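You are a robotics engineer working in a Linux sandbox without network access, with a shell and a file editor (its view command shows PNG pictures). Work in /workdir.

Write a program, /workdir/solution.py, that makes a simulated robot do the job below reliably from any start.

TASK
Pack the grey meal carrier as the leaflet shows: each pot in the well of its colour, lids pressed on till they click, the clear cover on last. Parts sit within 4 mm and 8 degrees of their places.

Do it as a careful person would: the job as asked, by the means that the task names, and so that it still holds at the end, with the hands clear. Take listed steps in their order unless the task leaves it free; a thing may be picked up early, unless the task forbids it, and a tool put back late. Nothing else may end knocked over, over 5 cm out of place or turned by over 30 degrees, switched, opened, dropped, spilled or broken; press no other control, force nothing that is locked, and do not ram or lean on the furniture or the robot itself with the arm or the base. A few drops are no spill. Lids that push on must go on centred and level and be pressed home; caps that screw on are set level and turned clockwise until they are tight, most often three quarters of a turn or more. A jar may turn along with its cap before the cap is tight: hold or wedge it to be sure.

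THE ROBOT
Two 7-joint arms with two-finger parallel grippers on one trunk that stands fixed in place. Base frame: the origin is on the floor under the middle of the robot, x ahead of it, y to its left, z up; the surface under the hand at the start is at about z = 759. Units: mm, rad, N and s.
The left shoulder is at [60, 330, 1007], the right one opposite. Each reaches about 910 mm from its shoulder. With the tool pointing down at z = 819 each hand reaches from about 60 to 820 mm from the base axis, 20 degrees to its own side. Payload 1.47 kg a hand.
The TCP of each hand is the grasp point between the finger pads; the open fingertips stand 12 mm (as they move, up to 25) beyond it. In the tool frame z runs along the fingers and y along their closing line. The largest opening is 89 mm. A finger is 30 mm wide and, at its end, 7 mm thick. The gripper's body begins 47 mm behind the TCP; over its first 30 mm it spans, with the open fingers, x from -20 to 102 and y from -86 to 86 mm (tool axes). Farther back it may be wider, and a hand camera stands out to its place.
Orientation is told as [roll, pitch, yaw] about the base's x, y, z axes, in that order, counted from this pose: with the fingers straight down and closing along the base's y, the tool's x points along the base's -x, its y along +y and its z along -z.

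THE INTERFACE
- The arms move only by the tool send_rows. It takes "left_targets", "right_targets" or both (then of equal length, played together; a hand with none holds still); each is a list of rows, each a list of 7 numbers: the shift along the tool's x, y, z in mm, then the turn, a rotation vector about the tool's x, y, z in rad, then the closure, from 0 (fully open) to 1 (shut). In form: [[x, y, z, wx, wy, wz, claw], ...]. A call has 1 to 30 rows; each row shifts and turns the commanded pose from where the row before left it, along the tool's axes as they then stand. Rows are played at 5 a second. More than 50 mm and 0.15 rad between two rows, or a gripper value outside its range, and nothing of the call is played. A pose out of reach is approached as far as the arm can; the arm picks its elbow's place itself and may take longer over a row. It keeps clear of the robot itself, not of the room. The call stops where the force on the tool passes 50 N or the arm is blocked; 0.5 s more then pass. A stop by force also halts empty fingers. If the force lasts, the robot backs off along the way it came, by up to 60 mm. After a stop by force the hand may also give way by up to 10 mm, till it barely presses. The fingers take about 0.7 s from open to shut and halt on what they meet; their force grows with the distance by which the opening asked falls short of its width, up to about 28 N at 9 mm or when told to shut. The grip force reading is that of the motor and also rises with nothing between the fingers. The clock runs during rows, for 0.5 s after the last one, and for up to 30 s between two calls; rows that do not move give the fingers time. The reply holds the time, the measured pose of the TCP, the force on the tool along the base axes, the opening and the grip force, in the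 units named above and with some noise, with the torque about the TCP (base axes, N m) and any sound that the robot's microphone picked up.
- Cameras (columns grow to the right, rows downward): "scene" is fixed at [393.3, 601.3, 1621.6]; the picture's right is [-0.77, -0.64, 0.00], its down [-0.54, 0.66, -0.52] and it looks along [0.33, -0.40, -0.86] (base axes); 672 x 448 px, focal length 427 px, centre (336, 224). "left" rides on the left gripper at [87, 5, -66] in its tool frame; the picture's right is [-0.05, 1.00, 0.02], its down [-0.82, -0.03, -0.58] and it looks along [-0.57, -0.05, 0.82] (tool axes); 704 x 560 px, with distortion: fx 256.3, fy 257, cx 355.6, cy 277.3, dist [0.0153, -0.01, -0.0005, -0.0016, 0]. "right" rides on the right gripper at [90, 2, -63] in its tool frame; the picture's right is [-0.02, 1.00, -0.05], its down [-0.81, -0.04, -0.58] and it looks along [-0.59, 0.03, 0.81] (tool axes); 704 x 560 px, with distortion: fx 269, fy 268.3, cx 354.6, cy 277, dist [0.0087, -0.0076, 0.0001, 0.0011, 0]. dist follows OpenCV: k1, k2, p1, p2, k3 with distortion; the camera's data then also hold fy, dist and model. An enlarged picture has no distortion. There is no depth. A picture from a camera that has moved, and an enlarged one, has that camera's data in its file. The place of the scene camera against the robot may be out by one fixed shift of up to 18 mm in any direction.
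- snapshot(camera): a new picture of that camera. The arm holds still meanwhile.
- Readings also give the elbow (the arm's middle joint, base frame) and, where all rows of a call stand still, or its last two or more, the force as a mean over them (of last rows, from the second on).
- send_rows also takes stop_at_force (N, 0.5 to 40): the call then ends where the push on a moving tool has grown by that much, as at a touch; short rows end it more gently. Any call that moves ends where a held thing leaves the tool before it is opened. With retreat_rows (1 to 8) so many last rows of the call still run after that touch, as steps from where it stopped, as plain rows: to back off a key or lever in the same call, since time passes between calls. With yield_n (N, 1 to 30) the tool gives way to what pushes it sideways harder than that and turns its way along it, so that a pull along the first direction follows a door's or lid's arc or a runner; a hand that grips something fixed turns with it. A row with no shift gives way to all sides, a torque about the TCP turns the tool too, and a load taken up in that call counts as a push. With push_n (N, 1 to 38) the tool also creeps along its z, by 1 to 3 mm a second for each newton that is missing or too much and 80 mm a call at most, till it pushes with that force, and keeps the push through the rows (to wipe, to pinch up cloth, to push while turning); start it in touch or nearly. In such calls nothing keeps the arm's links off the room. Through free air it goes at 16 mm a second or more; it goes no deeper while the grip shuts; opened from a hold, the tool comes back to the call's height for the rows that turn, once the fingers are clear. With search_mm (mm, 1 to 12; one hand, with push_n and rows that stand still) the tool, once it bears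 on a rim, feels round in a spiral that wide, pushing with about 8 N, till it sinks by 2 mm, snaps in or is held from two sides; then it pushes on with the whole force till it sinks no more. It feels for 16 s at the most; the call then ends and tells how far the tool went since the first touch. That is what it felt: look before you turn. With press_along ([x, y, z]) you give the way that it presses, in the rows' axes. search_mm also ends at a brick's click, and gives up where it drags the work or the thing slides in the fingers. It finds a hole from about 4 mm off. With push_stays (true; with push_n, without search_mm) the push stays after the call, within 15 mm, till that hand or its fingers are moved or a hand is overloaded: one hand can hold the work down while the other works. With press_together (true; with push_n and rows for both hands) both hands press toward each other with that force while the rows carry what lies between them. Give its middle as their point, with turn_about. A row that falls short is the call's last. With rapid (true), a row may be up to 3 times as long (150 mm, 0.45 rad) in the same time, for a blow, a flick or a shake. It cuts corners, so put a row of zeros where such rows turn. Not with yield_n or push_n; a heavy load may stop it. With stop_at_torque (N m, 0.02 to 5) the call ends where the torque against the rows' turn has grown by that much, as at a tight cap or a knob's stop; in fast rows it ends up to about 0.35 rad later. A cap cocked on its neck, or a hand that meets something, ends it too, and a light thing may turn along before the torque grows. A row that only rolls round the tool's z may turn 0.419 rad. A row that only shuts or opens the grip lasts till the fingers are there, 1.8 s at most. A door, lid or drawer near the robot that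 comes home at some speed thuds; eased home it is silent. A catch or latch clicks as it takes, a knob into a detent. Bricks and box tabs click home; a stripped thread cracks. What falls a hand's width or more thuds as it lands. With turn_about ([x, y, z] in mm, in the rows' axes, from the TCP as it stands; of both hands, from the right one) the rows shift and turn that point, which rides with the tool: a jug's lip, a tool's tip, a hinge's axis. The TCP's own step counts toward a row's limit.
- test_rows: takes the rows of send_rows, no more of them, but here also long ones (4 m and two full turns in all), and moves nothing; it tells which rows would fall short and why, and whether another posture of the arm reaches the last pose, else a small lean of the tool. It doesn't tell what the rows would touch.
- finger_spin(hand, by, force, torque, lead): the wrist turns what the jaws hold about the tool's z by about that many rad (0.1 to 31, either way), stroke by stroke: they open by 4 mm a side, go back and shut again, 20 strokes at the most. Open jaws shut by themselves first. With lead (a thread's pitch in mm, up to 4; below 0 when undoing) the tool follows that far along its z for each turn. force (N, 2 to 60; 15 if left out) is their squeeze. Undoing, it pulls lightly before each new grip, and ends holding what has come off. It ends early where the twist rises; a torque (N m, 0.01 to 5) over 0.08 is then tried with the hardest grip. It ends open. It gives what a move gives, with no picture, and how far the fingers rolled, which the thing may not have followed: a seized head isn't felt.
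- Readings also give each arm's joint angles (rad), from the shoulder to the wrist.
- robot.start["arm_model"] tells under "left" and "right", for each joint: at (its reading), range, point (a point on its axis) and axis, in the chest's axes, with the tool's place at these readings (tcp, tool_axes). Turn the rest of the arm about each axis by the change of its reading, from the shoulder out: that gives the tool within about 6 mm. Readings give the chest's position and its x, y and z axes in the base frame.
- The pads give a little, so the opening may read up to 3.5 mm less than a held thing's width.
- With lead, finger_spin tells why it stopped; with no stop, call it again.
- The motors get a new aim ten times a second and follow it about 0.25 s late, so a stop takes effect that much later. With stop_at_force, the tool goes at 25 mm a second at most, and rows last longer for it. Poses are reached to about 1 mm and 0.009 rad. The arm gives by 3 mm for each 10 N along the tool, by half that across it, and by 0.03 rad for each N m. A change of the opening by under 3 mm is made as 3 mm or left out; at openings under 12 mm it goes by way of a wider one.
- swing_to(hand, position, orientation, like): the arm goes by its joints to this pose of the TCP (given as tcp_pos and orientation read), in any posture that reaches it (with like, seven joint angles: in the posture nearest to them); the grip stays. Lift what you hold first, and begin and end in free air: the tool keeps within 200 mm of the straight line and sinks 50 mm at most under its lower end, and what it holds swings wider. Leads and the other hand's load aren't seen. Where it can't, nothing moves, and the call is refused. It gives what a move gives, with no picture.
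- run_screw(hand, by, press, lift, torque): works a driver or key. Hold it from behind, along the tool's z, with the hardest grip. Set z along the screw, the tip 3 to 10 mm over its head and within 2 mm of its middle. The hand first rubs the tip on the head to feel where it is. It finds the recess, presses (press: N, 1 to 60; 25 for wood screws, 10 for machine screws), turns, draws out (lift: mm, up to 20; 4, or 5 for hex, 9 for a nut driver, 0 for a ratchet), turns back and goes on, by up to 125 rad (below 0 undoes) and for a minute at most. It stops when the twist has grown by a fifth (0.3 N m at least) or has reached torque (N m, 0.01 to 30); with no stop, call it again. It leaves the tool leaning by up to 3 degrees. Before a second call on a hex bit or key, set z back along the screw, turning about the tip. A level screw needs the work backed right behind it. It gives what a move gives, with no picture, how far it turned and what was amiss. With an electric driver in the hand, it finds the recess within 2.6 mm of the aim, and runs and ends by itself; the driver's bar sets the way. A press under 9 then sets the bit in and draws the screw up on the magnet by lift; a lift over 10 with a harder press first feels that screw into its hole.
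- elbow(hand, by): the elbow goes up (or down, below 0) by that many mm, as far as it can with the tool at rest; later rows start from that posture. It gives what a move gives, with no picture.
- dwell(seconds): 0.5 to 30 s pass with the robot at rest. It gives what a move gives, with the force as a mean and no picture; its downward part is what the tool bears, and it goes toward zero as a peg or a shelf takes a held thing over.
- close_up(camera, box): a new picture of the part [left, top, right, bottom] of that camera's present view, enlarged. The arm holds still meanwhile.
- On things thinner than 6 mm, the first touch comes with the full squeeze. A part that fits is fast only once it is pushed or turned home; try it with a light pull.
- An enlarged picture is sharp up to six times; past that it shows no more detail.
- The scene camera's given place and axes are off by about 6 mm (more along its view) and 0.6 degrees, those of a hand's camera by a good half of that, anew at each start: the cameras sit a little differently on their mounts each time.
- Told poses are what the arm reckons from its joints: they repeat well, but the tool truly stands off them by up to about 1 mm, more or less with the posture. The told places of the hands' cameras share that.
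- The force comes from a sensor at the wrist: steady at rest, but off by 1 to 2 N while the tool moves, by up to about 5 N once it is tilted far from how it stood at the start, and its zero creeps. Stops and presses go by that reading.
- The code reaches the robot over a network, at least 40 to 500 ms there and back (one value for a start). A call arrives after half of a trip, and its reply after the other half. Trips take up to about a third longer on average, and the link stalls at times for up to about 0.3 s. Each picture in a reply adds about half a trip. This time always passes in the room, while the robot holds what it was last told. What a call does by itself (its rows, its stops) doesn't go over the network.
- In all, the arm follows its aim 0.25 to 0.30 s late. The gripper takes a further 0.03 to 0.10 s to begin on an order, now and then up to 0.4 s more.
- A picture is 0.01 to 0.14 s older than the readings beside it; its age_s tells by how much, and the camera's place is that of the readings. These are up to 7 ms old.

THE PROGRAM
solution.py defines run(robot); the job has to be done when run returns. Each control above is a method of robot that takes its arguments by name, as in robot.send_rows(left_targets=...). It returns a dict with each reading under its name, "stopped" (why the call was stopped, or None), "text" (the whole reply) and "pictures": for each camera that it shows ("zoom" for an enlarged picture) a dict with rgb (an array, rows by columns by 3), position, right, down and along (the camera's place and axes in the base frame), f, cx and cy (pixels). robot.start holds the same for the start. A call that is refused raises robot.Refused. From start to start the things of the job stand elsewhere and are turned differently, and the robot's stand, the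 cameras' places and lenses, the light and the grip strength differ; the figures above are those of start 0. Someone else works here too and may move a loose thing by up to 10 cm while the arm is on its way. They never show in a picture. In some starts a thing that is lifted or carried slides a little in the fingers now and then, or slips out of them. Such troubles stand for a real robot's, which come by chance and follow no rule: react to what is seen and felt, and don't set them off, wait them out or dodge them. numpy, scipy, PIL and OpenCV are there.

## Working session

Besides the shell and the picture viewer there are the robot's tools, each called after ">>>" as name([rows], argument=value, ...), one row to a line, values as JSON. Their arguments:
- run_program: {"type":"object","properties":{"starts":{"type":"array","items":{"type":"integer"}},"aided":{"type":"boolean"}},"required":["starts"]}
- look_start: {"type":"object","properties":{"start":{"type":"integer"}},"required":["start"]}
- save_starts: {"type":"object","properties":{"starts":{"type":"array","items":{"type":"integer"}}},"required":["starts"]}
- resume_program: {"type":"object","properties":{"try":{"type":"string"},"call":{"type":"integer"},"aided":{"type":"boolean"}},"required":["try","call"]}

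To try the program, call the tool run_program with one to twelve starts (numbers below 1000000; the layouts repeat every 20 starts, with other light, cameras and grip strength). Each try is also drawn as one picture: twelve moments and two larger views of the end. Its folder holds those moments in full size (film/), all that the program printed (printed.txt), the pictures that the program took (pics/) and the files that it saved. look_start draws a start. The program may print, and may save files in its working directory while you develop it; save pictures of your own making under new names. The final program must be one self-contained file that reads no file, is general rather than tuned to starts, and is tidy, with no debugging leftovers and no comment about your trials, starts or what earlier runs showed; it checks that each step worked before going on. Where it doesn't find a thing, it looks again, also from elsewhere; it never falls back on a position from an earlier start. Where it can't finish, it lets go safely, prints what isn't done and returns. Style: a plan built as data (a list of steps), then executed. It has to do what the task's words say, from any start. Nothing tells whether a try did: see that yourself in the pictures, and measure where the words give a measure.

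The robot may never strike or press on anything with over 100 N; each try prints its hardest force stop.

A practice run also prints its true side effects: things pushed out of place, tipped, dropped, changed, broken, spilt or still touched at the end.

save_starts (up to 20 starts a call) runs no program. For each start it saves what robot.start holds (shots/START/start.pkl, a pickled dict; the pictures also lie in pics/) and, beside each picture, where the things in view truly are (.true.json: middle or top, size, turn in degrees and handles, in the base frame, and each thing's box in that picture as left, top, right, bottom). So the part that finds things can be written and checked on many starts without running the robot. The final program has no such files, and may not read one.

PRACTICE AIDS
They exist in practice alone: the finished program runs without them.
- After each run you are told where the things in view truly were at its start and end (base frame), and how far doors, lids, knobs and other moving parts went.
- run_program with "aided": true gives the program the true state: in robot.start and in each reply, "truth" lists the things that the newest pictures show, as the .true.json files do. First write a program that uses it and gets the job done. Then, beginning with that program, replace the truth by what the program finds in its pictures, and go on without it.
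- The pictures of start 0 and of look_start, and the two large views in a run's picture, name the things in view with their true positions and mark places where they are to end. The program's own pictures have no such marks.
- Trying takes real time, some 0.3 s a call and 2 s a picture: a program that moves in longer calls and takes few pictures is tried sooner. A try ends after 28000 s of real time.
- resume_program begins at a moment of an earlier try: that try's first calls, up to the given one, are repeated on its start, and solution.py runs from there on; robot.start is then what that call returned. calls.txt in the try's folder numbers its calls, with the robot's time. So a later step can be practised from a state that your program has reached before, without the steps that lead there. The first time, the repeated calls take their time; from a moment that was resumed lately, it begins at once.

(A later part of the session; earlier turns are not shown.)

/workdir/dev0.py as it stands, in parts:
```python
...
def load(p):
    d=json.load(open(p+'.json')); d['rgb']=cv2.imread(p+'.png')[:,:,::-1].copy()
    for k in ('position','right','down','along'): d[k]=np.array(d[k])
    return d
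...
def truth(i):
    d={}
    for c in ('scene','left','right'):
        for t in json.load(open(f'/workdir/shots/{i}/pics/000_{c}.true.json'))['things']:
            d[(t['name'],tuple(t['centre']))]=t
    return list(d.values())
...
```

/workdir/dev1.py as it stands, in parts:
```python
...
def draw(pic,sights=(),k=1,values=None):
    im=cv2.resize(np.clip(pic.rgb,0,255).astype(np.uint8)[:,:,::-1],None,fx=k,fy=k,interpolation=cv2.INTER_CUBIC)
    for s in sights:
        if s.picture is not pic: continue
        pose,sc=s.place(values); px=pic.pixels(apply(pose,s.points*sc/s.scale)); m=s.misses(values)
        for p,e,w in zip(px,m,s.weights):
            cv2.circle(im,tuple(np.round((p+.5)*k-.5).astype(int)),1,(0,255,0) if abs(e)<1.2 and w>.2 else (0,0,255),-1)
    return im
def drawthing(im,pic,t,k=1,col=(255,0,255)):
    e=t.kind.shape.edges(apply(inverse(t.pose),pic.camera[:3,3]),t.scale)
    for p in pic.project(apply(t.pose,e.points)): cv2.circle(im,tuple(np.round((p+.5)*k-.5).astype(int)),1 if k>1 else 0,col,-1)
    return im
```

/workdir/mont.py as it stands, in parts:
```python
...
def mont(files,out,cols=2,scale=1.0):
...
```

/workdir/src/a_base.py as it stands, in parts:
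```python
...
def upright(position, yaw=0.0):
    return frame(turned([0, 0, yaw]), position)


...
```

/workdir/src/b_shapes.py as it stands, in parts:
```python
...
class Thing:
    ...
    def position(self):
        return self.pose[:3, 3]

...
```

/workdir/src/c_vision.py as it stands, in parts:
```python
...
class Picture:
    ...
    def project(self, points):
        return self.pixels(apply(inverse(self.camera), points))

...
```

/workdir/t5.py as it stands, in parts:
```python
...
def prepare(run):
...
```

```bash
cd /workdir && cat src/c_vision.py src/gather.py
```

```text
# ---------------------------------------------------------------- pictures

class Picture:
    """One picture of a hand's camera. `mount` is the camera's pose in the tool frame."""

    def __init__(self, data, told_mount, mount, opening):
        self.rgb = np.asarray(data["rgb"], np.float32)
        self.tool = self.told_pose(data) @ inverse(told_mount)
        self.mount, self.opening = mount, opening
        self.focal = np.array([data["f"], data.get("fy", data["f"])])
        self.centre = np.array([data["cx"], data["cy"]]) - 0.5
        self.lens = data.get("dist", [0.0] * 5)
        self.free = self.beside_hand()
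        white = self.cast()
        balanced = cv2.GaussianBlur(self.rgb, (0, 0), 0.7) * (white.mean() / white).astype(np.float32)
        self.hue, self.saturation, self.value = cv2.split(cv2.cvtColor(balanced, cv2.COLOR_RGB2HSV))
        self.colours = {}

    @staticmethod
    def told_pose(data):
        axes = np.column_stack([data["right"], data["down"], data["along"]])
        return frame(Rotation.from_matrix(axes).as_matrix(), data["position"])

    def cast(self):
        """The colour that grey has in this picture: most of what a hand looks down on is steel or grey plastic."""
        colours = self.rgb[::4, ::4][self.free[::4, ::4] > 4] + 1
        shares = colours / colours.mean(axis=1, keepdims=True)
        grey = np.ones(3)
        for width in (0.2, 0.12, 0.08):
            weights = np.exp(-0.5 * np.sum((shares - grey) ** 2, axis=1) / width ** 2) * colours.mean(axis=1)
            grey = weights @ shares / weights.sum()
        return grey

    @property
    def camera(self):
        return self.tool @ self.mount

    def pixels(self, seen):
        """Pixels of points that are given in the camera's frame."""
        x, y = (seen[..., axis] / np.maximum(seen[..., 2], 1.0) for axis in (0, 1))
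        k1, k2, p1, p2, k3 = self.lens
        square = np.minimum(x * x + y * y, 4.0)
        radial = 1 + square * (k1 + square * (k2 + square * k3))
        near_x, near_y = np.clip(x, -2, 2), np.clip(y, -2, 2)
        bent = np.stack([x * radial + 2 * p1 * near_x * near_y + p2 * (square + 2 * near_x ** 2),
                         y * radial + 2 * p2 * near_x * near_y + p1 * (square + 2 * near_y ** 2)], axis=-1)
        return np.clip(bent * self.focal + self.centre, -9000, 9000)

    def project(self, points):
        return self.pixels(apply(inverse(self.camera), points))

    @staticmethod
    def sample(image, pixels):
        grid = pixels.astype(np.float32).reshape(len(pixels), -1, 2)
        values = cv2.remap(image, grid, None, cv2.INTER_LINEAR, borderMode=cv2.BORDER_CONSTANT)
        return values.reshape(pixels.shape[:-1] + image.shape[2:])

    def beside_hand(self):
        """For each pixel, how many pixels it lies from the hand and from the picture's border."""
        free = np.zeros(self.rgb.shape[:2], np.uint8)
        free[1:-1, 1:-1] = 1
        for low, high in hand_boxes(self.opening)[:SEEN_BOXES]:
            corners = self.pixels(apply(inverse(self.mount), low + CORNERS * (high - low)))
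            cv2.fillConvexPoly(free, cv2.convexHull(np.round(corners).astype(np.int32)), 0)
        return cv2.distanceTransform(free, cv2.DIST_L2, 3)

    def colour(self, kind):
        """How well each pixel matches the kind's colour, from 0 to 1."""
        if kind not in self.colours:
            if kind.hue is None:
                bright = np.percentile(self.value[::4, ::4], 97)
                match = np.clip((0.3 - self.saturation) / 0.12, 0, 1) * np.clip(4 * self.value / bright - 2.2, 0, 1)
            else:
                off = np.abs(wrap(self.hue - kind.hue, 360)) / kind.spread
                match = np.clip(1.7 - off, 0, 1) * np.clip((self.saturation - 0.12) / 0.18, 0, 1)
            self.colours[kind] = (match * (self.value > 15)).astype(np.float32)
        return self.colours[kind]

    def hidden(self, points, things):
        """Which of the points lie behind one of the things."""
        rays = self.camera[:3, 3] - points
        lengths = np.linalg.norm(rays, axis=1, keepdims=True)
        marks = np.minimum(np.arange(3.0, 200.0, 5.0), lengths) / lengths
        probes = points[:, None] + rays[:, None] * marks[..., None]
        behind = np.zeros(len(points), bool)
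        for thing in things:
            if thing.distance(probes[::6, ::4]).min() < 40:
                behind |= thing.distance(probes).min(axis=1) < 1.5
        return behind


# ---------------------------------------------------------------- fitting shapes to edges

@dataclass
class Sight:
    """A shape in a picture. `place` gives its pose in the camera's frame and its scale for a fit's parameters."""
    picture: Picture
    kind: Kind
    place: object
    others: tuple = ()
    lowest: float = -math.inf

    def match(self, values, reach):
        """Look for the picture's edges up to `reach` pixels to either side of the shape's."""
        picture, (pose, scale) = self.picture, self.place(values)
        edges = self.kind.shape.edges(inverse(pose)[:3, 3], scale)
        edges = edges[edges.points[:, 2] > self.lowest]
        pixels, ahead, outside = (picture.pixels(apply(pose, edges.points + step))
                                  for step in (0, 0.3 * edges.along, 0.3 * edges.outward))
        normals = (ahead - pixels)[:, ::-1] * [1, -1]
        normals /= np.linalg.norm(normals, axis=1, keepdims=True) + 1e-9
        normals *= np.sign(np.sum(normals * (outside - pixels), axis=1, keepdims=True))
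        usable = np.ones(len(pixels), bool)
        if self.kind is not FINGERS:
            usable = picture.sample(picture.free, pixels) > 3 + reach / 2
            usable &= ~picture.hidden(apply(picture.camera @ pose, edges.points), self.others)
        self.points, self.normals, self.scale = edges.points[usable], normals[usable], scale
        self.targets, self.weights = pixels[usable], np.zeros(usable.sum())
        if not usable.any():
            return
        offsets = np.arange(-reach - 1.5, reach + 1.6, 0.5)
        probes = self.targets[:, None] + offsets[:, None] * self.normals[:, None]
        sideways = self.normals[:, None, ::-1] * [1, -1]
        profile = sum(picture.sample(picture.rgb, probes + side * sideways) for side in (-1, 0, 1)) / 3
        steps = profile[:, 4:] - profile[:, :-4]
        strength = np.linalg.norm(steps, axis=2)
        probes, offsets = probes[:, 2:-2], offsets[2:-2]
        appeal = np.sqrt(strength) * np.exp(-0.35 * (offsets / reach) ** 2)
        coloured = 1.0
        if self.kind.hue is not None:
            inside, beyond = (picture.sample(picture.colour(self.kind), probes + by * self.normals[:, None])
                              for by in (-1.5, 2.5))
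            coloured = np.clip(0.15 + inside - 0.6 * beyond, 0.05, 1)
        appeal *= np.where(edges.dark[usable, None], steps.sum(axis=2) > 0, coloured)
        peaks = (strength[:, 1:-1] >= strength[:, :-2]) & (strength[:, 1:-1] > strength[:, 2:])
        appeal = appeal[:, 1:-1] * peaks
        best, rows = appeal.argmax(axis=1) + 1, np.arange(len(appeal))
        before, peak, after = (strength[rows, best + step] for step in (-1, 0, 1))
        fine = np.clip(0.5 * (before - after) / np.minimum(before - 2 * peak + after, -1e-6), -0.5, 0.5)
        self.targets = self.targets + (offsets[best] + 0.5 * fine)[:, None] * self.normals
        self.weights = np.clip((peak - 5) / 20, 0, 1) * (appeal.max(axis=1) > 0)

    def misses(self, values):
        pose, scale = self.place(values)
        pixels = self.picture.pixels(apply(pose, self.points * (scale / self.scale)))
        return np.sum((pixels - self.targets) * self.normals, axis=1)


FINGERS = Kind("fingers", Fingers())


@dataclass
class Fit:
    values: np.ndarray
    doubt: np.ndarray
    agreeing: float
    seen: int


def fit(sights, spreads, reaches):
    """Parameters, each with a prior spread about zero, that lay the shapes' edges on the pictures' edges."""
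    spreads = np.asarray(spreads, float)
    units = np.zeros(len(spreads))

    def misses(at):
        return np.concatenate([sight.misses(at * spreads) for sight in sights])

    for reach in reaches:
        for sight in sights:
            sight.match(units * spreads, reach)
        weights = np.concatenate([sight.weights for sight in sights])
        now = misses(units)
        slopes = np.column_stack([(misses(units + 1e-3 * step) - now) / 1e-3 for step in np.eye(len(units))])
        change = np.zeros(len(units))
        for width in np.geomspace(reach, max(0.6, reach / 5), 6):
            weighted = slopes.T * (0.5 * weights / (1 + ((now + slopes @ change) / width) ** 2) ** 2)
            normal = weighted @ slopes + np.eye(len(units))
            change = -np.linalg.solve(normal, weighted @ now + units)
        units = units + change
    agreeing = np.minimum(2 * weights, 1) * (np.abs(misses(units)) < 1.2)
    return Fit(units * spreads, np.sqrt(np.diag(np.linalg.inv(normal))) * spreads,
               agreeing.sum() / max(len(agreeing), 1), len(agreeing))


def refine(thing, pictures, spreads, reaches, others=(), lowest=-math.inf):
    """The thing where the pictures show it; it may shift and turn about the middle of its top."""
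    top = frame(None, thing.size * UP)

    def pose(values):
        return thing.pose @ top @ nudge(values) @ inverse(top)

    sights = [Sight(picture, thing.kind, lambda values, view=inverse(picture.camera): (view @ pose(values), thing.scale),
                    others, lowest) for picture in pictures]
    result = fit(sights, np.maximum(spreads, 1e-5), reaches)
    return thing.at(pose(result.values)), result


# ---------------------------------------------------------------- searching the worktop

class TopView:
    """Pictures laid over each other as seen from above at one height."""
    CELL = 2.0

    def __init__(self, pictures, height, area, others=(), kind=None):
        (left, right), (low, high) = area
        self.origin = np.array([left, low, height])
        x, y = np.meshgrid(np.arange(left, right, self.CELL / 2), np.arange(low, high, self.CELL / 2))
        points = np.stack([x, y, np.full_like(x, height)], axis=-1)
        total = 0
        for picture in pictures:
            pixels = picture.project(points)
            image = cv2.GaussianBlur(picture.sample(picture.rgb, pixels), (0, 0), 0.8)
            dx, dy = cv2.Sobel(image, cv2.CV_32F, 1, 0) / 8, cv2.Sobel(image, cv2.CV_32F, 0, 1) / 8
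            energy = (dx * dx + dy * dy).sum(axis=2) + 3.0 ** 2
            layers = [(dx * dx - dy * dy).sum(axis=2) / energy, (2 * dx * dy).sum(axis=2) / energy,
                      np.zeros_like(energy), np.ones_like(energy)]
            if kind is not None:
                layers[2] = cv2.dilate(picture.sample(picture.colour(kind), pixels), np.ones((3, 3), np.uint8))
            free = (picture.free > 4).astype(np.float32)
            for other in others:
                cv2.fillConvexPoly(free, self.shadow(picture, other, height), 0)
            total = total + np.stack(layers, axis=-1) * picture.sample(free, pixels)[..., None]
        total = cv2.GaussianBlur(total, (0, 0), 1.0)[::2, ::2]
        self.directions, self.colour, self.seen = total[..., :2].copy(), total[..., 2].copy(), total[..., 3].copy()

    @staticmethod
    def shadow(picture, thing, height):
        """The outline, in the picture, of what stands of the thing at about this height and above."""
        top = apply(thing.pose, thing.kind.shape.outline(thing.scale).points)
        if top[:, 2].max() < height - 4:
            return np.zeros((1, 2), np.int32)
        low = np.c_[top[:, :2], np.minimum(top[:, 2], max(height, thing.position[2]))]
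        return cv2.convexHull(np.round(picture.project(np.vstack([top, low]))).astype(np.int32))

    def scores(self, outline, yaw, coloured):
        """For each cell, how well the outline fits there at this yaw."""
        rotation = turned([0, 0, yaw])
        cells = (outline.points @ rotation.T)[:, :2] / self.CELL
        x, y = (outline.outward @ rotation.T)[:, :2].T
        half = int(np.abs(cells).max()) + 2

        def stamp(values, shrink=1.0):
            kernel = np.zeros((2 * half + 1, 2 * half + 1), np.float32)
            np.add.at(kernel, tuple(np.round(cells * shrink + half).astype(int).T[::-1]), values / len(x))
            return kernel

        def spread(layer, kernel):
            return cv2.filter2D(layer, -1, kernel, borderType=cv2.BORDER_CONSTANT)

        seen = spread(self.seen, stamp(np.ones(len(x)))) + 0.25
        score = (spread(self.directions[..., 0], stamp(x * x - y * y))
                 + spread(self.directions[..., 1], stamp(2 * x * y))) / seen
        if coloured:
            inside = sum(stamp(np.ones(len(x)), shrink) for shrink in coloured) / len(coloured)
            score = score * spread(self.colour, inside) / (spread(self.seen, inside) + 0.1)
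        return score

    def best(self, outline, yaws, count, coloured=()):
        """The best separate places of the outline as (score, position of its middle, yaw)."""
        maps = np.array([self.scores(outline, yaw, coloured) for yaw in yaws])
        top, which, found = maps.max(axis=0), maps.argmax(axis=0), []
        for _ in range(count):
            row, column = np.unravel_index(top.argmax(), top.shape)
            found.append((top[row, column], self.origin + self.CELL * np.array([column, row, 0]),
                          yaws[which[row, column]]))
            cv2.circle(top, (int(column), int(row)), int(25 / self.CELL), -1.0, -1)
        return found
import pickle
def rd(r,h): return frame(Rotation.from_euler('xyz',r[h+'_orientation']).as_matrix()@TOOL_AT_ZERO, r[h+'_tcp_pos'])
def run(robot):
    s=robot.start; st={'r':s}; log=[]
    chest=frame(np.array(s['chest axes']).T,s['chest position'])
    arms={h:Arm(s['arm_model'][h],chest) for h in HANDS}
    truth={}
    def note(r):
        for t in r.get('truth',[]): truth[(t['name'],tuple(t['centre']))]=t
    note(s)
    def swing(h,T):
        q=arms[h].posture(T)
        o=Rotation.from_matrix(T[:3,:3]@TOOL_AT_ZERO).as_euler('xyz')
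        r=robot.swing_to(hand=h,position=T[:3,3].tolist(),orientation=o.tolist(),like=q.tolist()); st['r']=r
        pass
    def go(h,T,claw=0):
        A=rd(st['r'],h); h0=heading_of(A); b=arms[h].bearing(A[:3,3]); h0=b+wrap(h0-b); b=arms[h].bearing(T[:3,3]); h1=b+wrap(heading_of(T)-b)
        t0,t1=tilt_of(A),tilt_of(T)
        n=int(max(1,math.ceil(np.linalg.norm(T[:3,3]-A[:3,3])/45),math.ceil(math.hypot(h1-h0,t1-t0)/0.135)))
        rows=[];P=A
        for i in range(1,n+1):
            f=i/n; Q=tool_pose(A[:3,3]*(1-f)+T[:3,3]*f,h0+(h1-h0)*f,t0+(t1-t0)*f); D=inverse(P)@Q; P=Q
            rows.append([*D[:3,3].tolist(),*rotvec_of(D[:3,:3]).tolist(),claw])
        rows+=[[0,0,0,0,0,0,claw]]
        for i in range(0,len(rows),30):
            r=robot.send_rows(**{h+'_targets':rows[i:i+30]}); st['r']=r
        q=arms[h].posture(T)
        pass
    def snap(h,tag):
        r=robot.snapshot(camera=h); note(r)
        log.append(dict(hand=h,tag=tag,pic=r['pictures'][h],tool=rd(st['r'],h),width=st['r'][h+'_width']))
    D=math.radians
    P=lambda x,y,z,h,t: tool_pose([x,y,z],D(h),D(t))
    swing('right',P(590,-200,1000,0,35)); snap('right','s1')
    swing('left',P(570,400,1000,0,35)); snap('left','s1')
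    go('left',P(560,140,1000,-15,35)); snap('left','s2')
    c=[t for t in truth.values() if t['name']=='meal carrier'][0]; cx,cy,cz=c['centre']
    go('left',P(cx-50,cy+20,cz+110,-10,30)); snap('left','c1')
    go('left',P(cx-30,cy-30,cz+130,-100,10)); snap('left','c2')
    go('left',P(cx-30,cy+50,cz+130,80,10)); snap('left','c3')
    go('left',P(560,420,cz+150,20,20)); snap('left','cover')
    go('left',P(450,420,1000,0,20))
    go('right',P(620,-20,1000,20,35)); snap('right','s2')
    go('right',P(cx-70,cy-80,cz+130,40,35)); snap('right','c1')
    go('right',P(560,-100,cz+110,15,20)); snap('right','lids')
    go('right',P(750,-130,cz+130,15,40)); snap('right','far')
    pickle.dump(dict(log=log,truth=list(truth.values()),start=s),open('log.pkl','wb'))
```

```bash
cd /workdir && cat dev0.py dev1.py t1.py t5.py mont.py; nproc; free -g
```

```text
import json, cv2, numpy as np
def load(p):
    d=json.load(open(p+'.json')); d['rgb']=cv2.imread(p+'.png')[:,:,::-1].copy()
    for k in ('position','right','down','along'): d[k]=np.array(d[k])
    return d
def proj(d,P):
    Q=(P-d['position'])@np.stack([d['right'],d['down'],d['along']],1)
    x,y=Q[...,0]/Q[...,2],Q[...,1]/Q[...,2]
    if 'dist' in d:
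        k1,k2,p1,p2,k3=d['dist']; r=x*x+y*y; g=1+k1*r+k2*r*r+k3*r**3
        x,y=x*g+2*p1*x*y+p2*(r+2*x*x), y*g+p1*(r+2*y*y)+2*p2*x*y
    return np.stack([d['f']*x+d['cx'],d.get('fy',d['f'])*y+d['cy']],-1)
def ortho(d,c,yaw,hx,hy,k):
    a=np.radians(yaw); ex=np.array([np.cos(a),np.sin(a),0]); ey=np.array([-np.sin(a),np.cos(a),0])
    X,Y=np.meshgrid(np.arange(-hx*k,hx*k)/k,-np.arange(-hy*k,hy*k)/k)
    uv=proj(d,np.array(c)+X[...,None]*ex+Y[...,None]*ey).astype(np.float32)-0.5
    return cv2.remap(d['rgb'],uv[...,0],uv[...,1],cv2.INTER_CUBIC)
import pickle
def truth(i):
    d={}
    for c in ('scene','left','right'):
        for t in json.load(open(f'/workdir/shots/{i}/pics/000_{c}.true.json'))['things']:
            d[(t['name'],tuple(t['centre']))]=t
    return list(d.values())
def start(i): return pickle.load(open(f'/workdir/shots/{i}/start.pkl','rb'))
import pickle, glob, time, json
src=''.join(open(f'/workdir/src/{n}.py').read() for n in ('a_base','b_shapes','c_vision'))
exec(src)
from mont import mont
def rd(r,h): return frame(Rotation.from_euler('xyz',r[h+'_orientation']).as_matrix()@TOOL_AT_ZERO, r[h+'_tcp_pos'])
RUNS=sorted(glob.glob('/workdir/runs/00[56]_start*'))
def loadrun(r):
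    D=pickle.load(open(r+'/log.pkl','rb')); s=D['start']
    told={h:inverse(rd(s,h))@Picture.told_pose(s['pictures'][h]) for h in HANDS}
    pics={(l['hand'],l['tag']):Picture(l['pic'],told[l['hand']],told[l['hand']].copy(),l['width']) for l in D['log']}
    return D,told,pics
def draw(pic,sights=(),k=1,values=None):
    im=cv2.resize(np.clip(pic.rgb,0,255).astype(np.uint8)[:,:,::-1],None,fx=k,fy=k,interpolation=cv2.INTER_CUBIC)
    for s in sights:
        if s.picture is not pic: continue
        pose,sc=s.place(values); px=pic.pixels(apply(pose,s.points*sc/s.scale)); m=s.misses(values)
        for p,e,w in zip(px,m,s.weights):
            cv2.circle(im,tuple(np.round((p+.5)*k-.5).astype(int)),1,(0,255,0) if abs(e)<1.2 and w>.2 else (0,0,255),-1)
    return im
def drawthing(im,pic,t,k=1,col=(255,0,255)):
    e=t.kind.shape.edges(apply(inverse(t.pose),pic.camera[:3,3]),t.scale)
    for p in pic.project(apply(t.pose,e.points)): cv2.circle(im,tuple(np.round((p+.5)*k-.5).astype(int)),1 if k>1 else 0,col,-1)
    return im
from dev1 import *
def calib(pics,hand,carrier,reaches=(14,10,7,5,3,2,2)):
    n=len(pics); mount=pics[0].mount
    def cm(v): return mount@nudge(v[:6])
    sights=[]
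    for i,p in enumerate(pics):
        def place(v,i=i,p=p):
            return inverse(p.tool@nudge(v[11+6*i:17+6*i])@cm(v))@carrier.pose@nudge([*v[6:9],0,0,v[9]]), carrier.scale*(1+v[10])
        sights+=[Sight(p,CARRIER,place),Sight(p,FINGERS,lambda v:(inverse(cm(v)),1.0))]
    r=fit(sights,[3]*3+[.006]*3+[10,10,10,.05,.04]+[.4,.4,.4,.001,.001,.001]*n,reaches)
    v=r.values
    return cm(v),Thing(CARRIER,carrier.pose@nudge([*v[6:9],0,0,v[9]]),carrier.scale*(1+v[10])),r,sights
if __name__=='__main__':
  out={}
  for run in RUNS:
    D,told,pics=loadrun(run); c=D['truth'][0]
    for h in HANDS:
        P=[p for (hh,t),p in pics.items() if hh==h and t in ('s1','s2','c1','c2','c3','cover')]
        t0=time.time()
        m,car,r,S=calib(P,h,Thing(CARRIER,upright([*c['centre'][:2],c['foot_top_z'][0]],math.radians(c['yaw'])),c['size'][0]/290))
        d=inverse(told[h])@m
        print(run[-7:],h[0],(m[:3,3]-told[h][:3,3]).round(1),np.degrees(rotvec_of(d[:3,:3])).round(2),(car.position+[0,0,19*car.scale]-c['centre']).round(1),round(math.degrees(yaw_of(car.pose))-c['yaw'],1),round(car.scale*290-c['size'][0],1),'%.2f'%r.agreeing,np.abs(r.values[11:].reshape(-1,6)[:,:3]).max().round(1),'%.1fs'%(time.time()-t0))
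        if run==RUNS[0] and h=='left': mont([draw(p,S,2,r.values) for p in P[2:4]],'tmp/a.png',1,1)
from t1 import *
np.set_printoptions(suppress=True,linewidth=200)
def prepare(run):
    D,told,pics=loadrun(run); c=D['truth'][0]; cars={}
    for h in HANDS:
        P=[p for (hh,t),p in pics.items() if hh==h and t in ('s1','s2','c1','c2','c3','cover')]
        m,car,r,S=calib(P,h,Thing(CARRIER,upright([*c['centre'][:2],c['foot_top_z'][0]],math.radians(c['yaw'])),c['size'][0]/290))
        for (hh,t),p in pics.items():
            if hh==h: p.mount=m; p.free=p.beside_hand()
        cars[h]=car
    return D,pics,cars['left']
NAMES={'cold pack':'cold pack','juice':'apple juice brick','oatcakes':'oatcake packet','lid':'portion lid','cover':'carrier cover'}
def err(D,t):
    n=NAMES.get(t.kind.name,'portion pot'); c=[x for x in D['truth'] if x['name']==n]
    x=min(c,key=lambda x:np.linalg.norm(t.position[:2]-x['centre'][:2]))
    return np.r_[t.position[:2]-x['centre'][:2],0 if t.kind.shape.is_round else wrap(math.degrees(yaw_of(t.pose))-x['yaw'],180)].round(1)
AREA=((440,1020),(-420,700))
def detect(kind,P,car,others,count,area=AREA):
    s=car.scale; foot=car.position[2]+(COVER.size[2]*s if kind is HANDLE else 0)
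    tv=TopView(P,foot+kind.shape.size[2]*s,area,others,kind)
    yaws=[0.0] if kind.shape.is_round else np.radians(np.arange(0,180,6 if kind is COLD_PACK or kind is HANDLE else 10))
    out=[]
    for sc,p,yaw in tv.best(kind.shape.outline(s),yaws,count,(0.95,) if kind in POTS else (0.3,0.7)):
        out.append((sc,Thing(kind,upright([*p[:2],foot],yaw),s)))
    return out
if __name__=='__main__':
  ALL={}
  for run in RUNS:
    D,pics,car=prepare(run); P=[p for (h,t),p in pics.items() if t in('s1','s2')]
    things=[car]; t0=time.time(); txt=''
    for kind,n in ((COLD_PACK,1),(HANDLE,1),(OATCAKES,1),*[(k,1) for k in POTS],(JUICE,1),(LID,4)):
        c=detect(kind,P,car,things,n+1)
        for sc,t in c[:n]:
            t2,r=refine(t,P,[3,3,0,0,0,0 if kind.shape.is_round else .1],(5,3,2),things)
            things.append(t2); txt+=f'{kind.name[:4]} {sc:.2f} {r.agreeing:.2f} {err(D,t2)} '
        txt+=f'/{c[n][0]:.2f}| '
    print(run[-7:],txt,'%.1fs'%(time.time()-t0),flush=True)
    ALL[run]=[(t.kind.name,t.pose,t.scale) for t in things]
  pickle.dump(ALL,open('tmp/ALL.pkl','wb'))
import sys, cv2, numpy as np
def mont(files,out,cols=2,scale=1.0):
    ims=[cv2.imread(f) if isinstance(f,str) else f for f in files]
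    ims=[cv2.resize(i,None,fx=scale,fy=scale,interpolation=cv2.INTER_AREA if scale<1 else cv2.INTER_CUBIC) for i in ims]
    h=max(i.shape[0] for i in ims); w=max(i.shape[1] for i in ims)
    rows=(len(ims)+cols-1)//cols
    M=np.zeros((rows*h,cols*w,3),np.uint8)
    for k,i in enumerate(ims):
        M[(k//cols)*h:(k//cols)*h+i.shape[0],(k%cols)*w:(k%cols)*w+i.shape[1]]=i
    cv2.imwrite(out,M)
if __name__=='__main__':
    mont(sys.argv[4:],sys.argv[1],int(sys.argv[2]),float(sys.argv[3]))
2
               total        used        free      shared  buff/cache   available
Mem:               3           0           3           0           0           3
Swap:              0           0           0
```

View /workdir/start0/pics/000_scene.png

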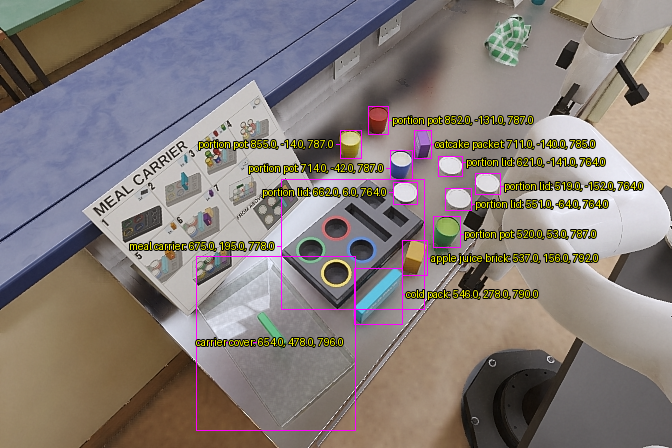

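```bash
cd /workdir && ls runs runs/005_start0 runs/005_start0/pics; python -c "
from dev0 import *
for t in truth(0): print(t)
"; cat shots/0/pics/000_scene.true.json | head -c 1500
```

```text
runs:
002_start0
003_start0
005_start0
006_start21
006_start22
006_start23
006_start24
006_start26
006_start27
006_start28
006_start30
006_start32
006_start33
006_start34
006_start39

runs/005_start0:
calls.txt
film
film.png
log.pkl
pics
printed.txt
solution.py

runs/005_start0/pics:
000_left.json
000_left.png
000_right.json
000_right.png
000_scene.json
000_scene.png
002_right.json
002_right.png
005_left.json
005_left.png
007_left.json
007_left.png
009_left.json
009_left.png
012_left.json
012_left.png
015_left.json
015_left.png
017_left.json
017_left.png
021_right.json
021_right.png
023_right.json
023_right.png
025_right.json
025_right.png
028_right.json
028_right.png
{'name': 'meal carrier', 'centre': [675.0, 195.0, 778.0], 'size': [288.0, 179.0, 38.0], 'yaw': -95.0, 'tilt': 0, 'foot_top_z': [759.0, 796.0], 'box': [481, 255, 712, 352]}
{'name': 'portion pot', 'centre': [520.0, 53.0, 787.0], 'size': [53.0, 53.0, 56.0], 'yaw': -73.0, 'tilt': 0, 'foot_top_z': [759.0, 814.0], 'box': [511, 205, 578, 259]}
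{'name': 'portion pot', 'centre': [852.0, -131.0, 787.0], 'size': [53.0, 53.0, 56.0], 'yaw': -115.0, 'tilt': 0, 'foot_top_z': [759.0, 814.0], 'box': [372, 368, 401, 408]}
{'name': 'portion pot', 'centre': [855.0, -14.0, 787.0], 'size': [53.0, 53.0, 56.0], 'yaw': -73.0, 'tilt': 0, 'foot_top_z': [759.0, 814.0], 'box': [428, 366, 454, 405]}
{'name': 'portion pot', 'centre': [714.0, -42.0, 787.0], 'size': [53.0, 53.0, 56.0], 'yaw': -102.0, 'tilt': 0, 'foot_top_z': [759.0, 814.0], 'box': [423, 316, 449, 360]}
{'name': 'cold pack', 'centre': [546.0, 278.0, 790.0], 'size': [22.0, 124.0, 62.0], 'yaw': -5.0, 'tilt': 0, 'foot_top_z': [759.0, 820.0], 'box': [640, 223, 730, 260]}
{'name': 'apple juice brick', 'centre': [537.0, 156.0, 792.0], 'size': [36.0, 46.0, 66.0], 'yaw': 19.0, 'tilt': 0, 'foot_top_z': [759.0, 824.0], 'box': [577, 214, 659, 268]}
{'name': 'oatcake packet', 'centre': [711.0, -140.0, 785.0], 'size': [28.0, 52.0, 52.0], 'yaw': -134.0, 'tilt': 0, 'foot_top_z': [759.0, 810.0], 'box': [367, 316, 402, 360]}
{'name': 'carrier cover', 'centre': [654.0, 478.0, 796.0], 'size': [288.0, 179.0, 76.0], 'yaw': -10.0, 'tilt': 0, 'foot_top_z': [759.0, 834.0], 'box': [646, 262, 730, 366]}
{'name': 'portion lid', 'centre': [551.0, -64.0, 764.0], 'size': [60.0, 60.0, 10.0], 'yaw': -103.0, 'tilt': 0, 'foot_top_z': [759.0, 769.0], 'box': [417, 225, 462, 266]}
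{'name': 'portion lid', 'centre': [519.0, -152.0, 764.0], 'size': [60.0, 60.0, 10.0], 'yaw': -74.0, 'tilt': 0, 'foot_top_z': [759.0, 769.0], 'box': [355, 205, 401, 250]}
{'name': 'portion lid', 'centre': [662.0, 6.0, 764.0], 'size': [60.0, 60.0, 10.0], 'yaw': -93.0, 'tilt': 0, 'foot_top_z': [759.0, 769.0], 'box': [451, 287, 490, 318]}
{'name': 'portion lid', 'centre': [621.0, -141.0, 764.0], 'size': [60.0, 60.0, 10.0], 'yaw': -97.0, 'tilt': 0, 'foot_top_z': [759.0, 769.0], 'box': [363, 270, 403, 304]}
{"time_s": 0.0, "things": [{"name": "meal carrier", "centre": [675.0, 195.0, 778.0], "size": [288.0, 179.0, 38.0], "yaw": -95.0, "tilt": 0, "foot_top_z": [759.0, 796.0], "box": [281, 179, 424, 309]}, {"name": "portion pot", "centre": [520.0, 53.0, 787.0], "size": [53.0, 53.0, 56.0], "yaw": -73.0, "tilt": 0, "foot_top_z": [759.0, 814.0], "box": [433, 216, 460, 247]}, {"name": "portion pot", "centre": [852.0, -131.0, 787.0], "size": [53.0, 53.0, 56.0], "yaw": -115.0, "tilt": 0, "foot_top_z": [759.0, 814.0], "box": [368, 106, 388, 134]}, {"name": "portion pot", "centre": [855.0, -14.0, 787.0], "size": [53.0, 53.0, 56.0], "yaw": -73.0, "tilt": 0, "foot_top_z": [759.0, 814.0], "box": [340, 130, 361, 158]}, {"name": "portion pot", "centre": [714.0, -42.0, 787.0], "size": [53.0, 53.0, 56.0], "yaw": -102.0, "tilt": 0, "foot_top_z": [759.0, 814.0], "box": [390, 150, 412, 179]}, {"name": "cold pack", "centre": [546.0, 278.0, 790.0], "size": [22.0, 124.0, 62.0], "yaw": -5.0, "tilt": 0, "foot_top_z": [759.0, 820.0], "box": [354, 268, 402, 324]}, {"name": "apple juice brick", "centre": [537.0, 156.0, 792.0], "size": [36.0, 46.0, 66.0], "yaw": 19.0, "tilt": 0, "foot_top_z": [759.0, 824.0], "box": [402, 240, 427, 275]}, {"name": "oatcake packet", "centre": [711.0, -140.0, 785.0], "size":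 [28.0, 52.0, 52.0], "yaw": -134.0, "tilt": 0, "foot_top_z": [759.0, 810.0], "box": [414, 130, 431, 158]}, {"name": "carrier cover", "centre": [654.0, 478.0, 796.0], "size": [288.0, 179.0, 76.0], "yaw": -10.
```

```bash
cd /workdir && export OMP_NUM_THREADS=1 && cat > t6.py <<'E'
from t5 import *
ALL=pickle.load(open('tmp/ALL.pkl','rb'))
K={k.name:k for k in (CARRIER,*POTS,COLD_PACK,JUICE,OATCAKES,LID,HANDLE)}
ims=[]
for run in RUNS[:3]:
    D,pics,car=prepare(run)
    T=[Thing(K[n],p,s) for n,p,s in ALL[run]]
    h=[t for t in T if t.kind is HANDLE][0]
    c=[x for x in D['truth'] if x['name']=='carrier cover'][0]
    h=h.at(upright([*c['centre'][:2],h.position[2]],math.radians(c['yaw'])))
    for tag in ('cover','s1','c3'):
        p=pics['left',tag]; im=draw(p,k=3); drawthing(im,p,h,3)
        u,v=(p.project(h.position)*3).astype(int)
        im=cv2.copyMakeBorder(im,300,300,300,300,0)
        ims.append(im[v+100:v+500,u+80:u+520])
mont(ims,'tmp/a.png',3,1)
E
python t6.py
```

```text
Traceback (most recent call last):
  File "/workdir/t6.py", line 16, in <module>
    mont(ims,'tmp/a.png',3,1)
    ~~~~^^^^^^^^^^^^^^^^^^^^^
  File "/workdir/mont.py", line 4, in mont
    ims=[cv2.resize(i,None,fx=scale,fy=scale,interpolation=cv2.INTER_AREA if scale<1 else cv2.INTER_CUBIC) for i in ims]
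         ~~~~~~~~~~^^^^^^^^^^^^^^^^^^^^^^^^^^^^^^^^^^^^^^^^^^^^^^^^^^^^^^^^^^^^^^^^^^^^^^^^^^^^^^^^^^^^^^^
cv2.error: OpenCV(4.12.0) /io/opencv/modules/imgproc/src/resize.cpp:4208: error: (-215:Assertion failed) !ssize.empty() in function 'resize'
```

View /workdir/tmp/a.png

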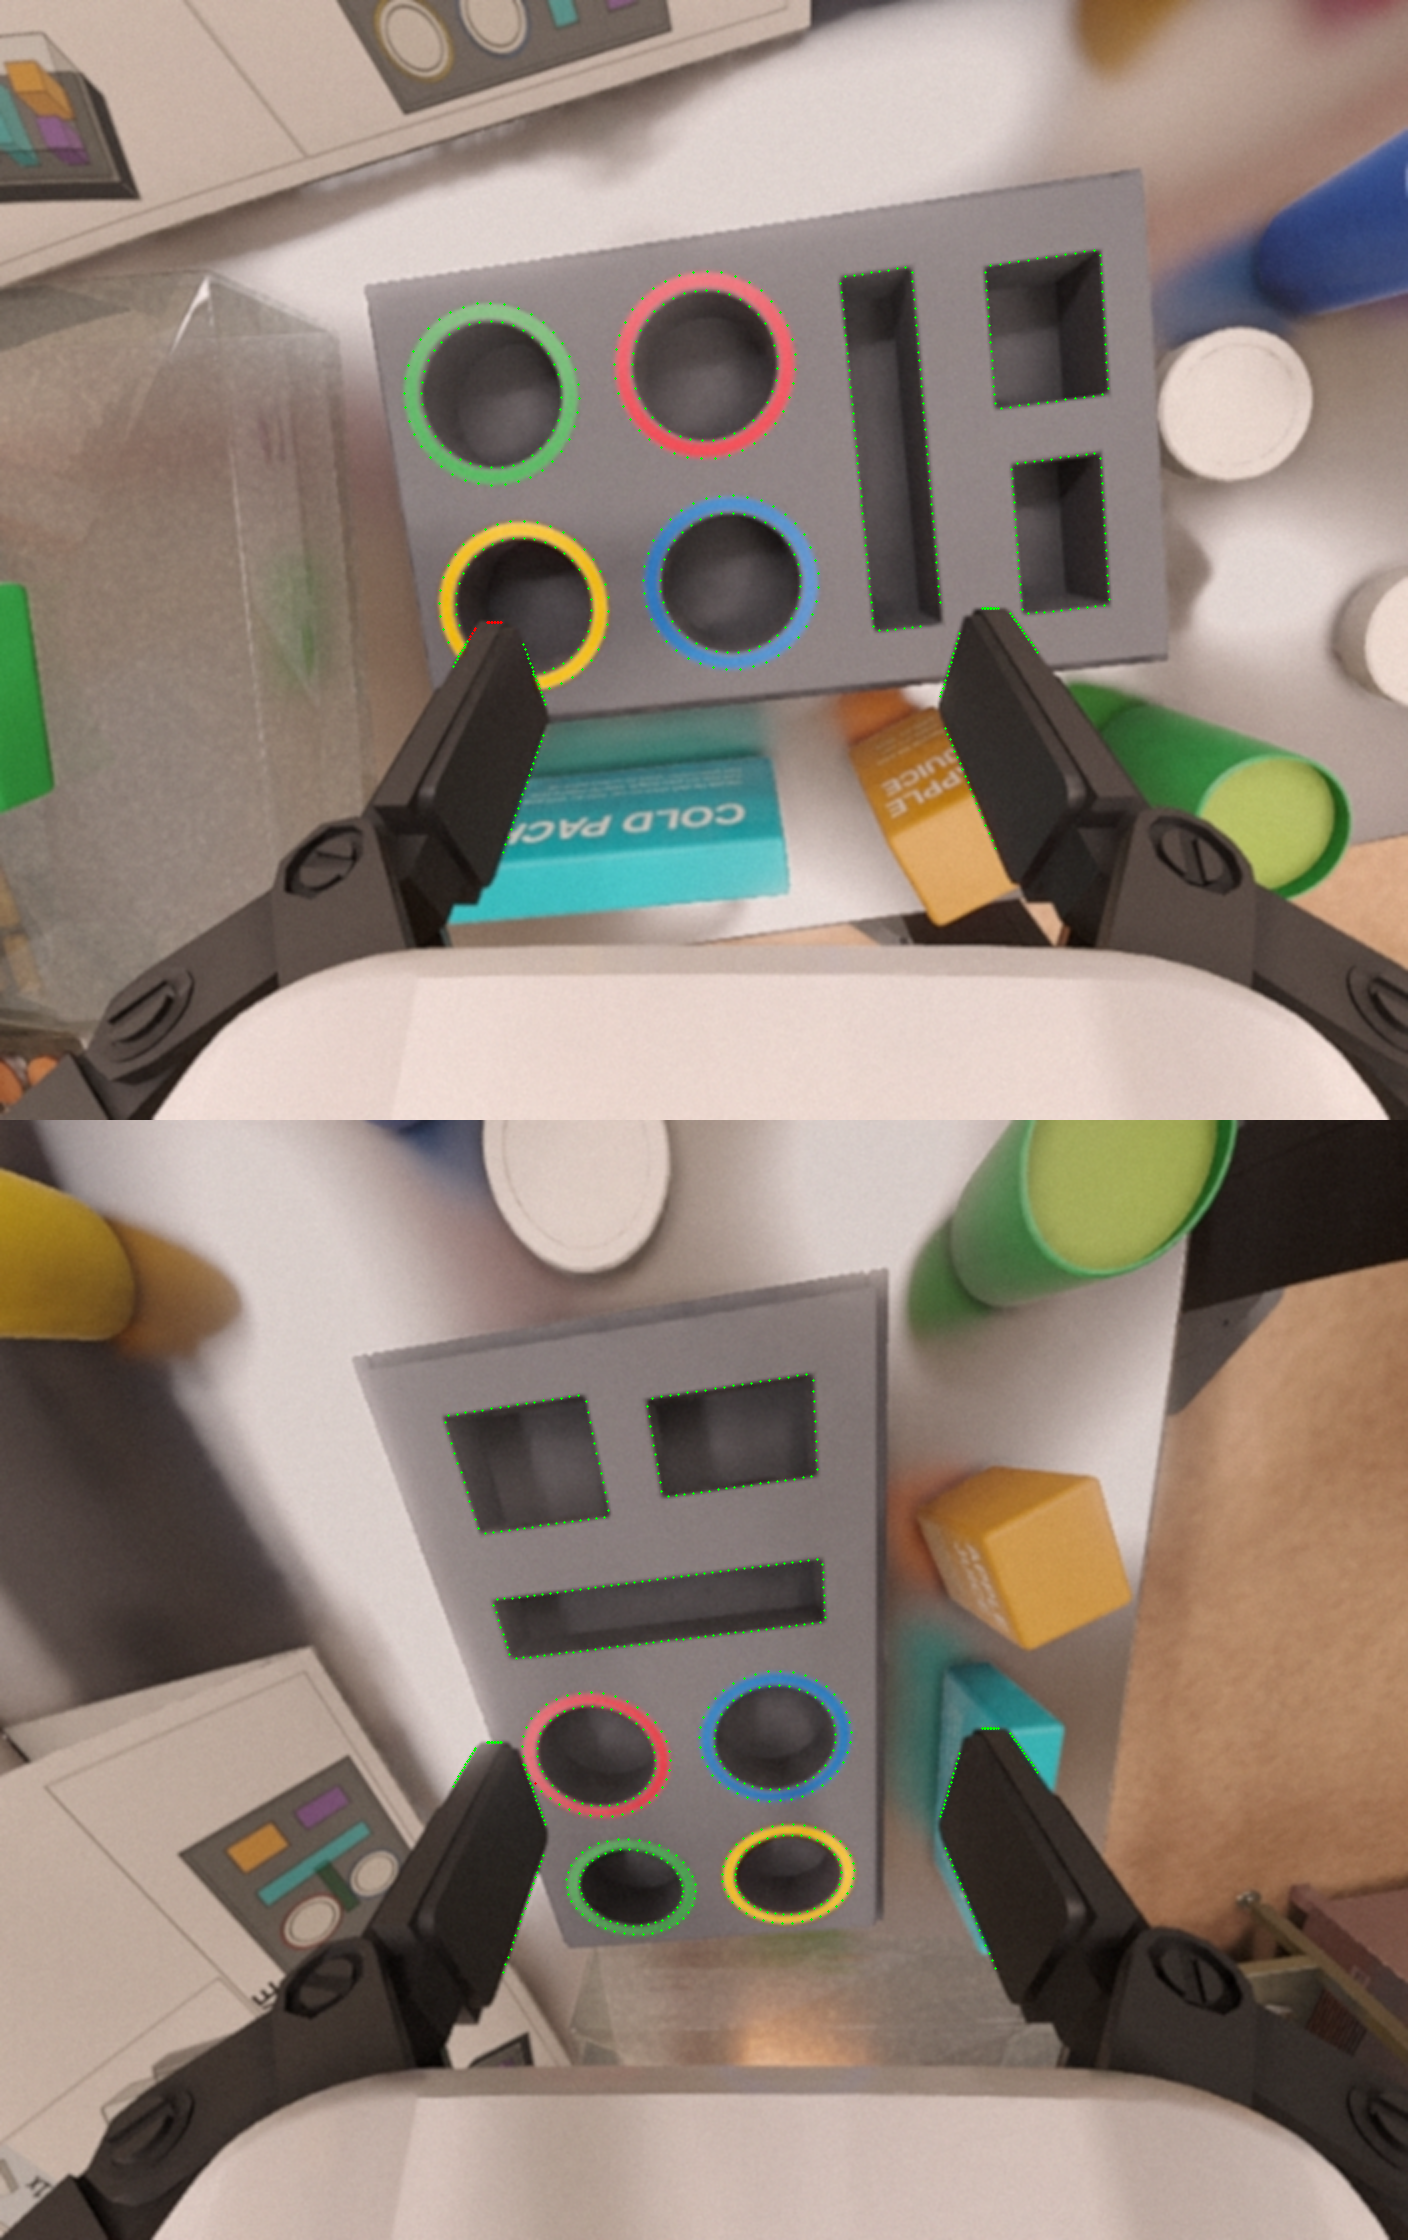

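```bash
cd /workdir && export OMP_NUM_THREADS=1 && cat >> dev1.py <<'E'
def crop(im,c,w,h):
    M=np.float32([[1,0,w/2-c[0]],[0,1,h/2-c[1]]]); return cv2.warpAffine(im,M,(w,h))
E
sed -i 's/^        im=cv2.copyMakeBorder.*//; s/ims.append(im\[v.*/ims.append(crop(im,(u,v),400,360))/' t6.py && sed -i "s/('cover','s1','c3')/('cover','s1','s2')/" t6.py && python t6.py
```

```text
(no output)
```

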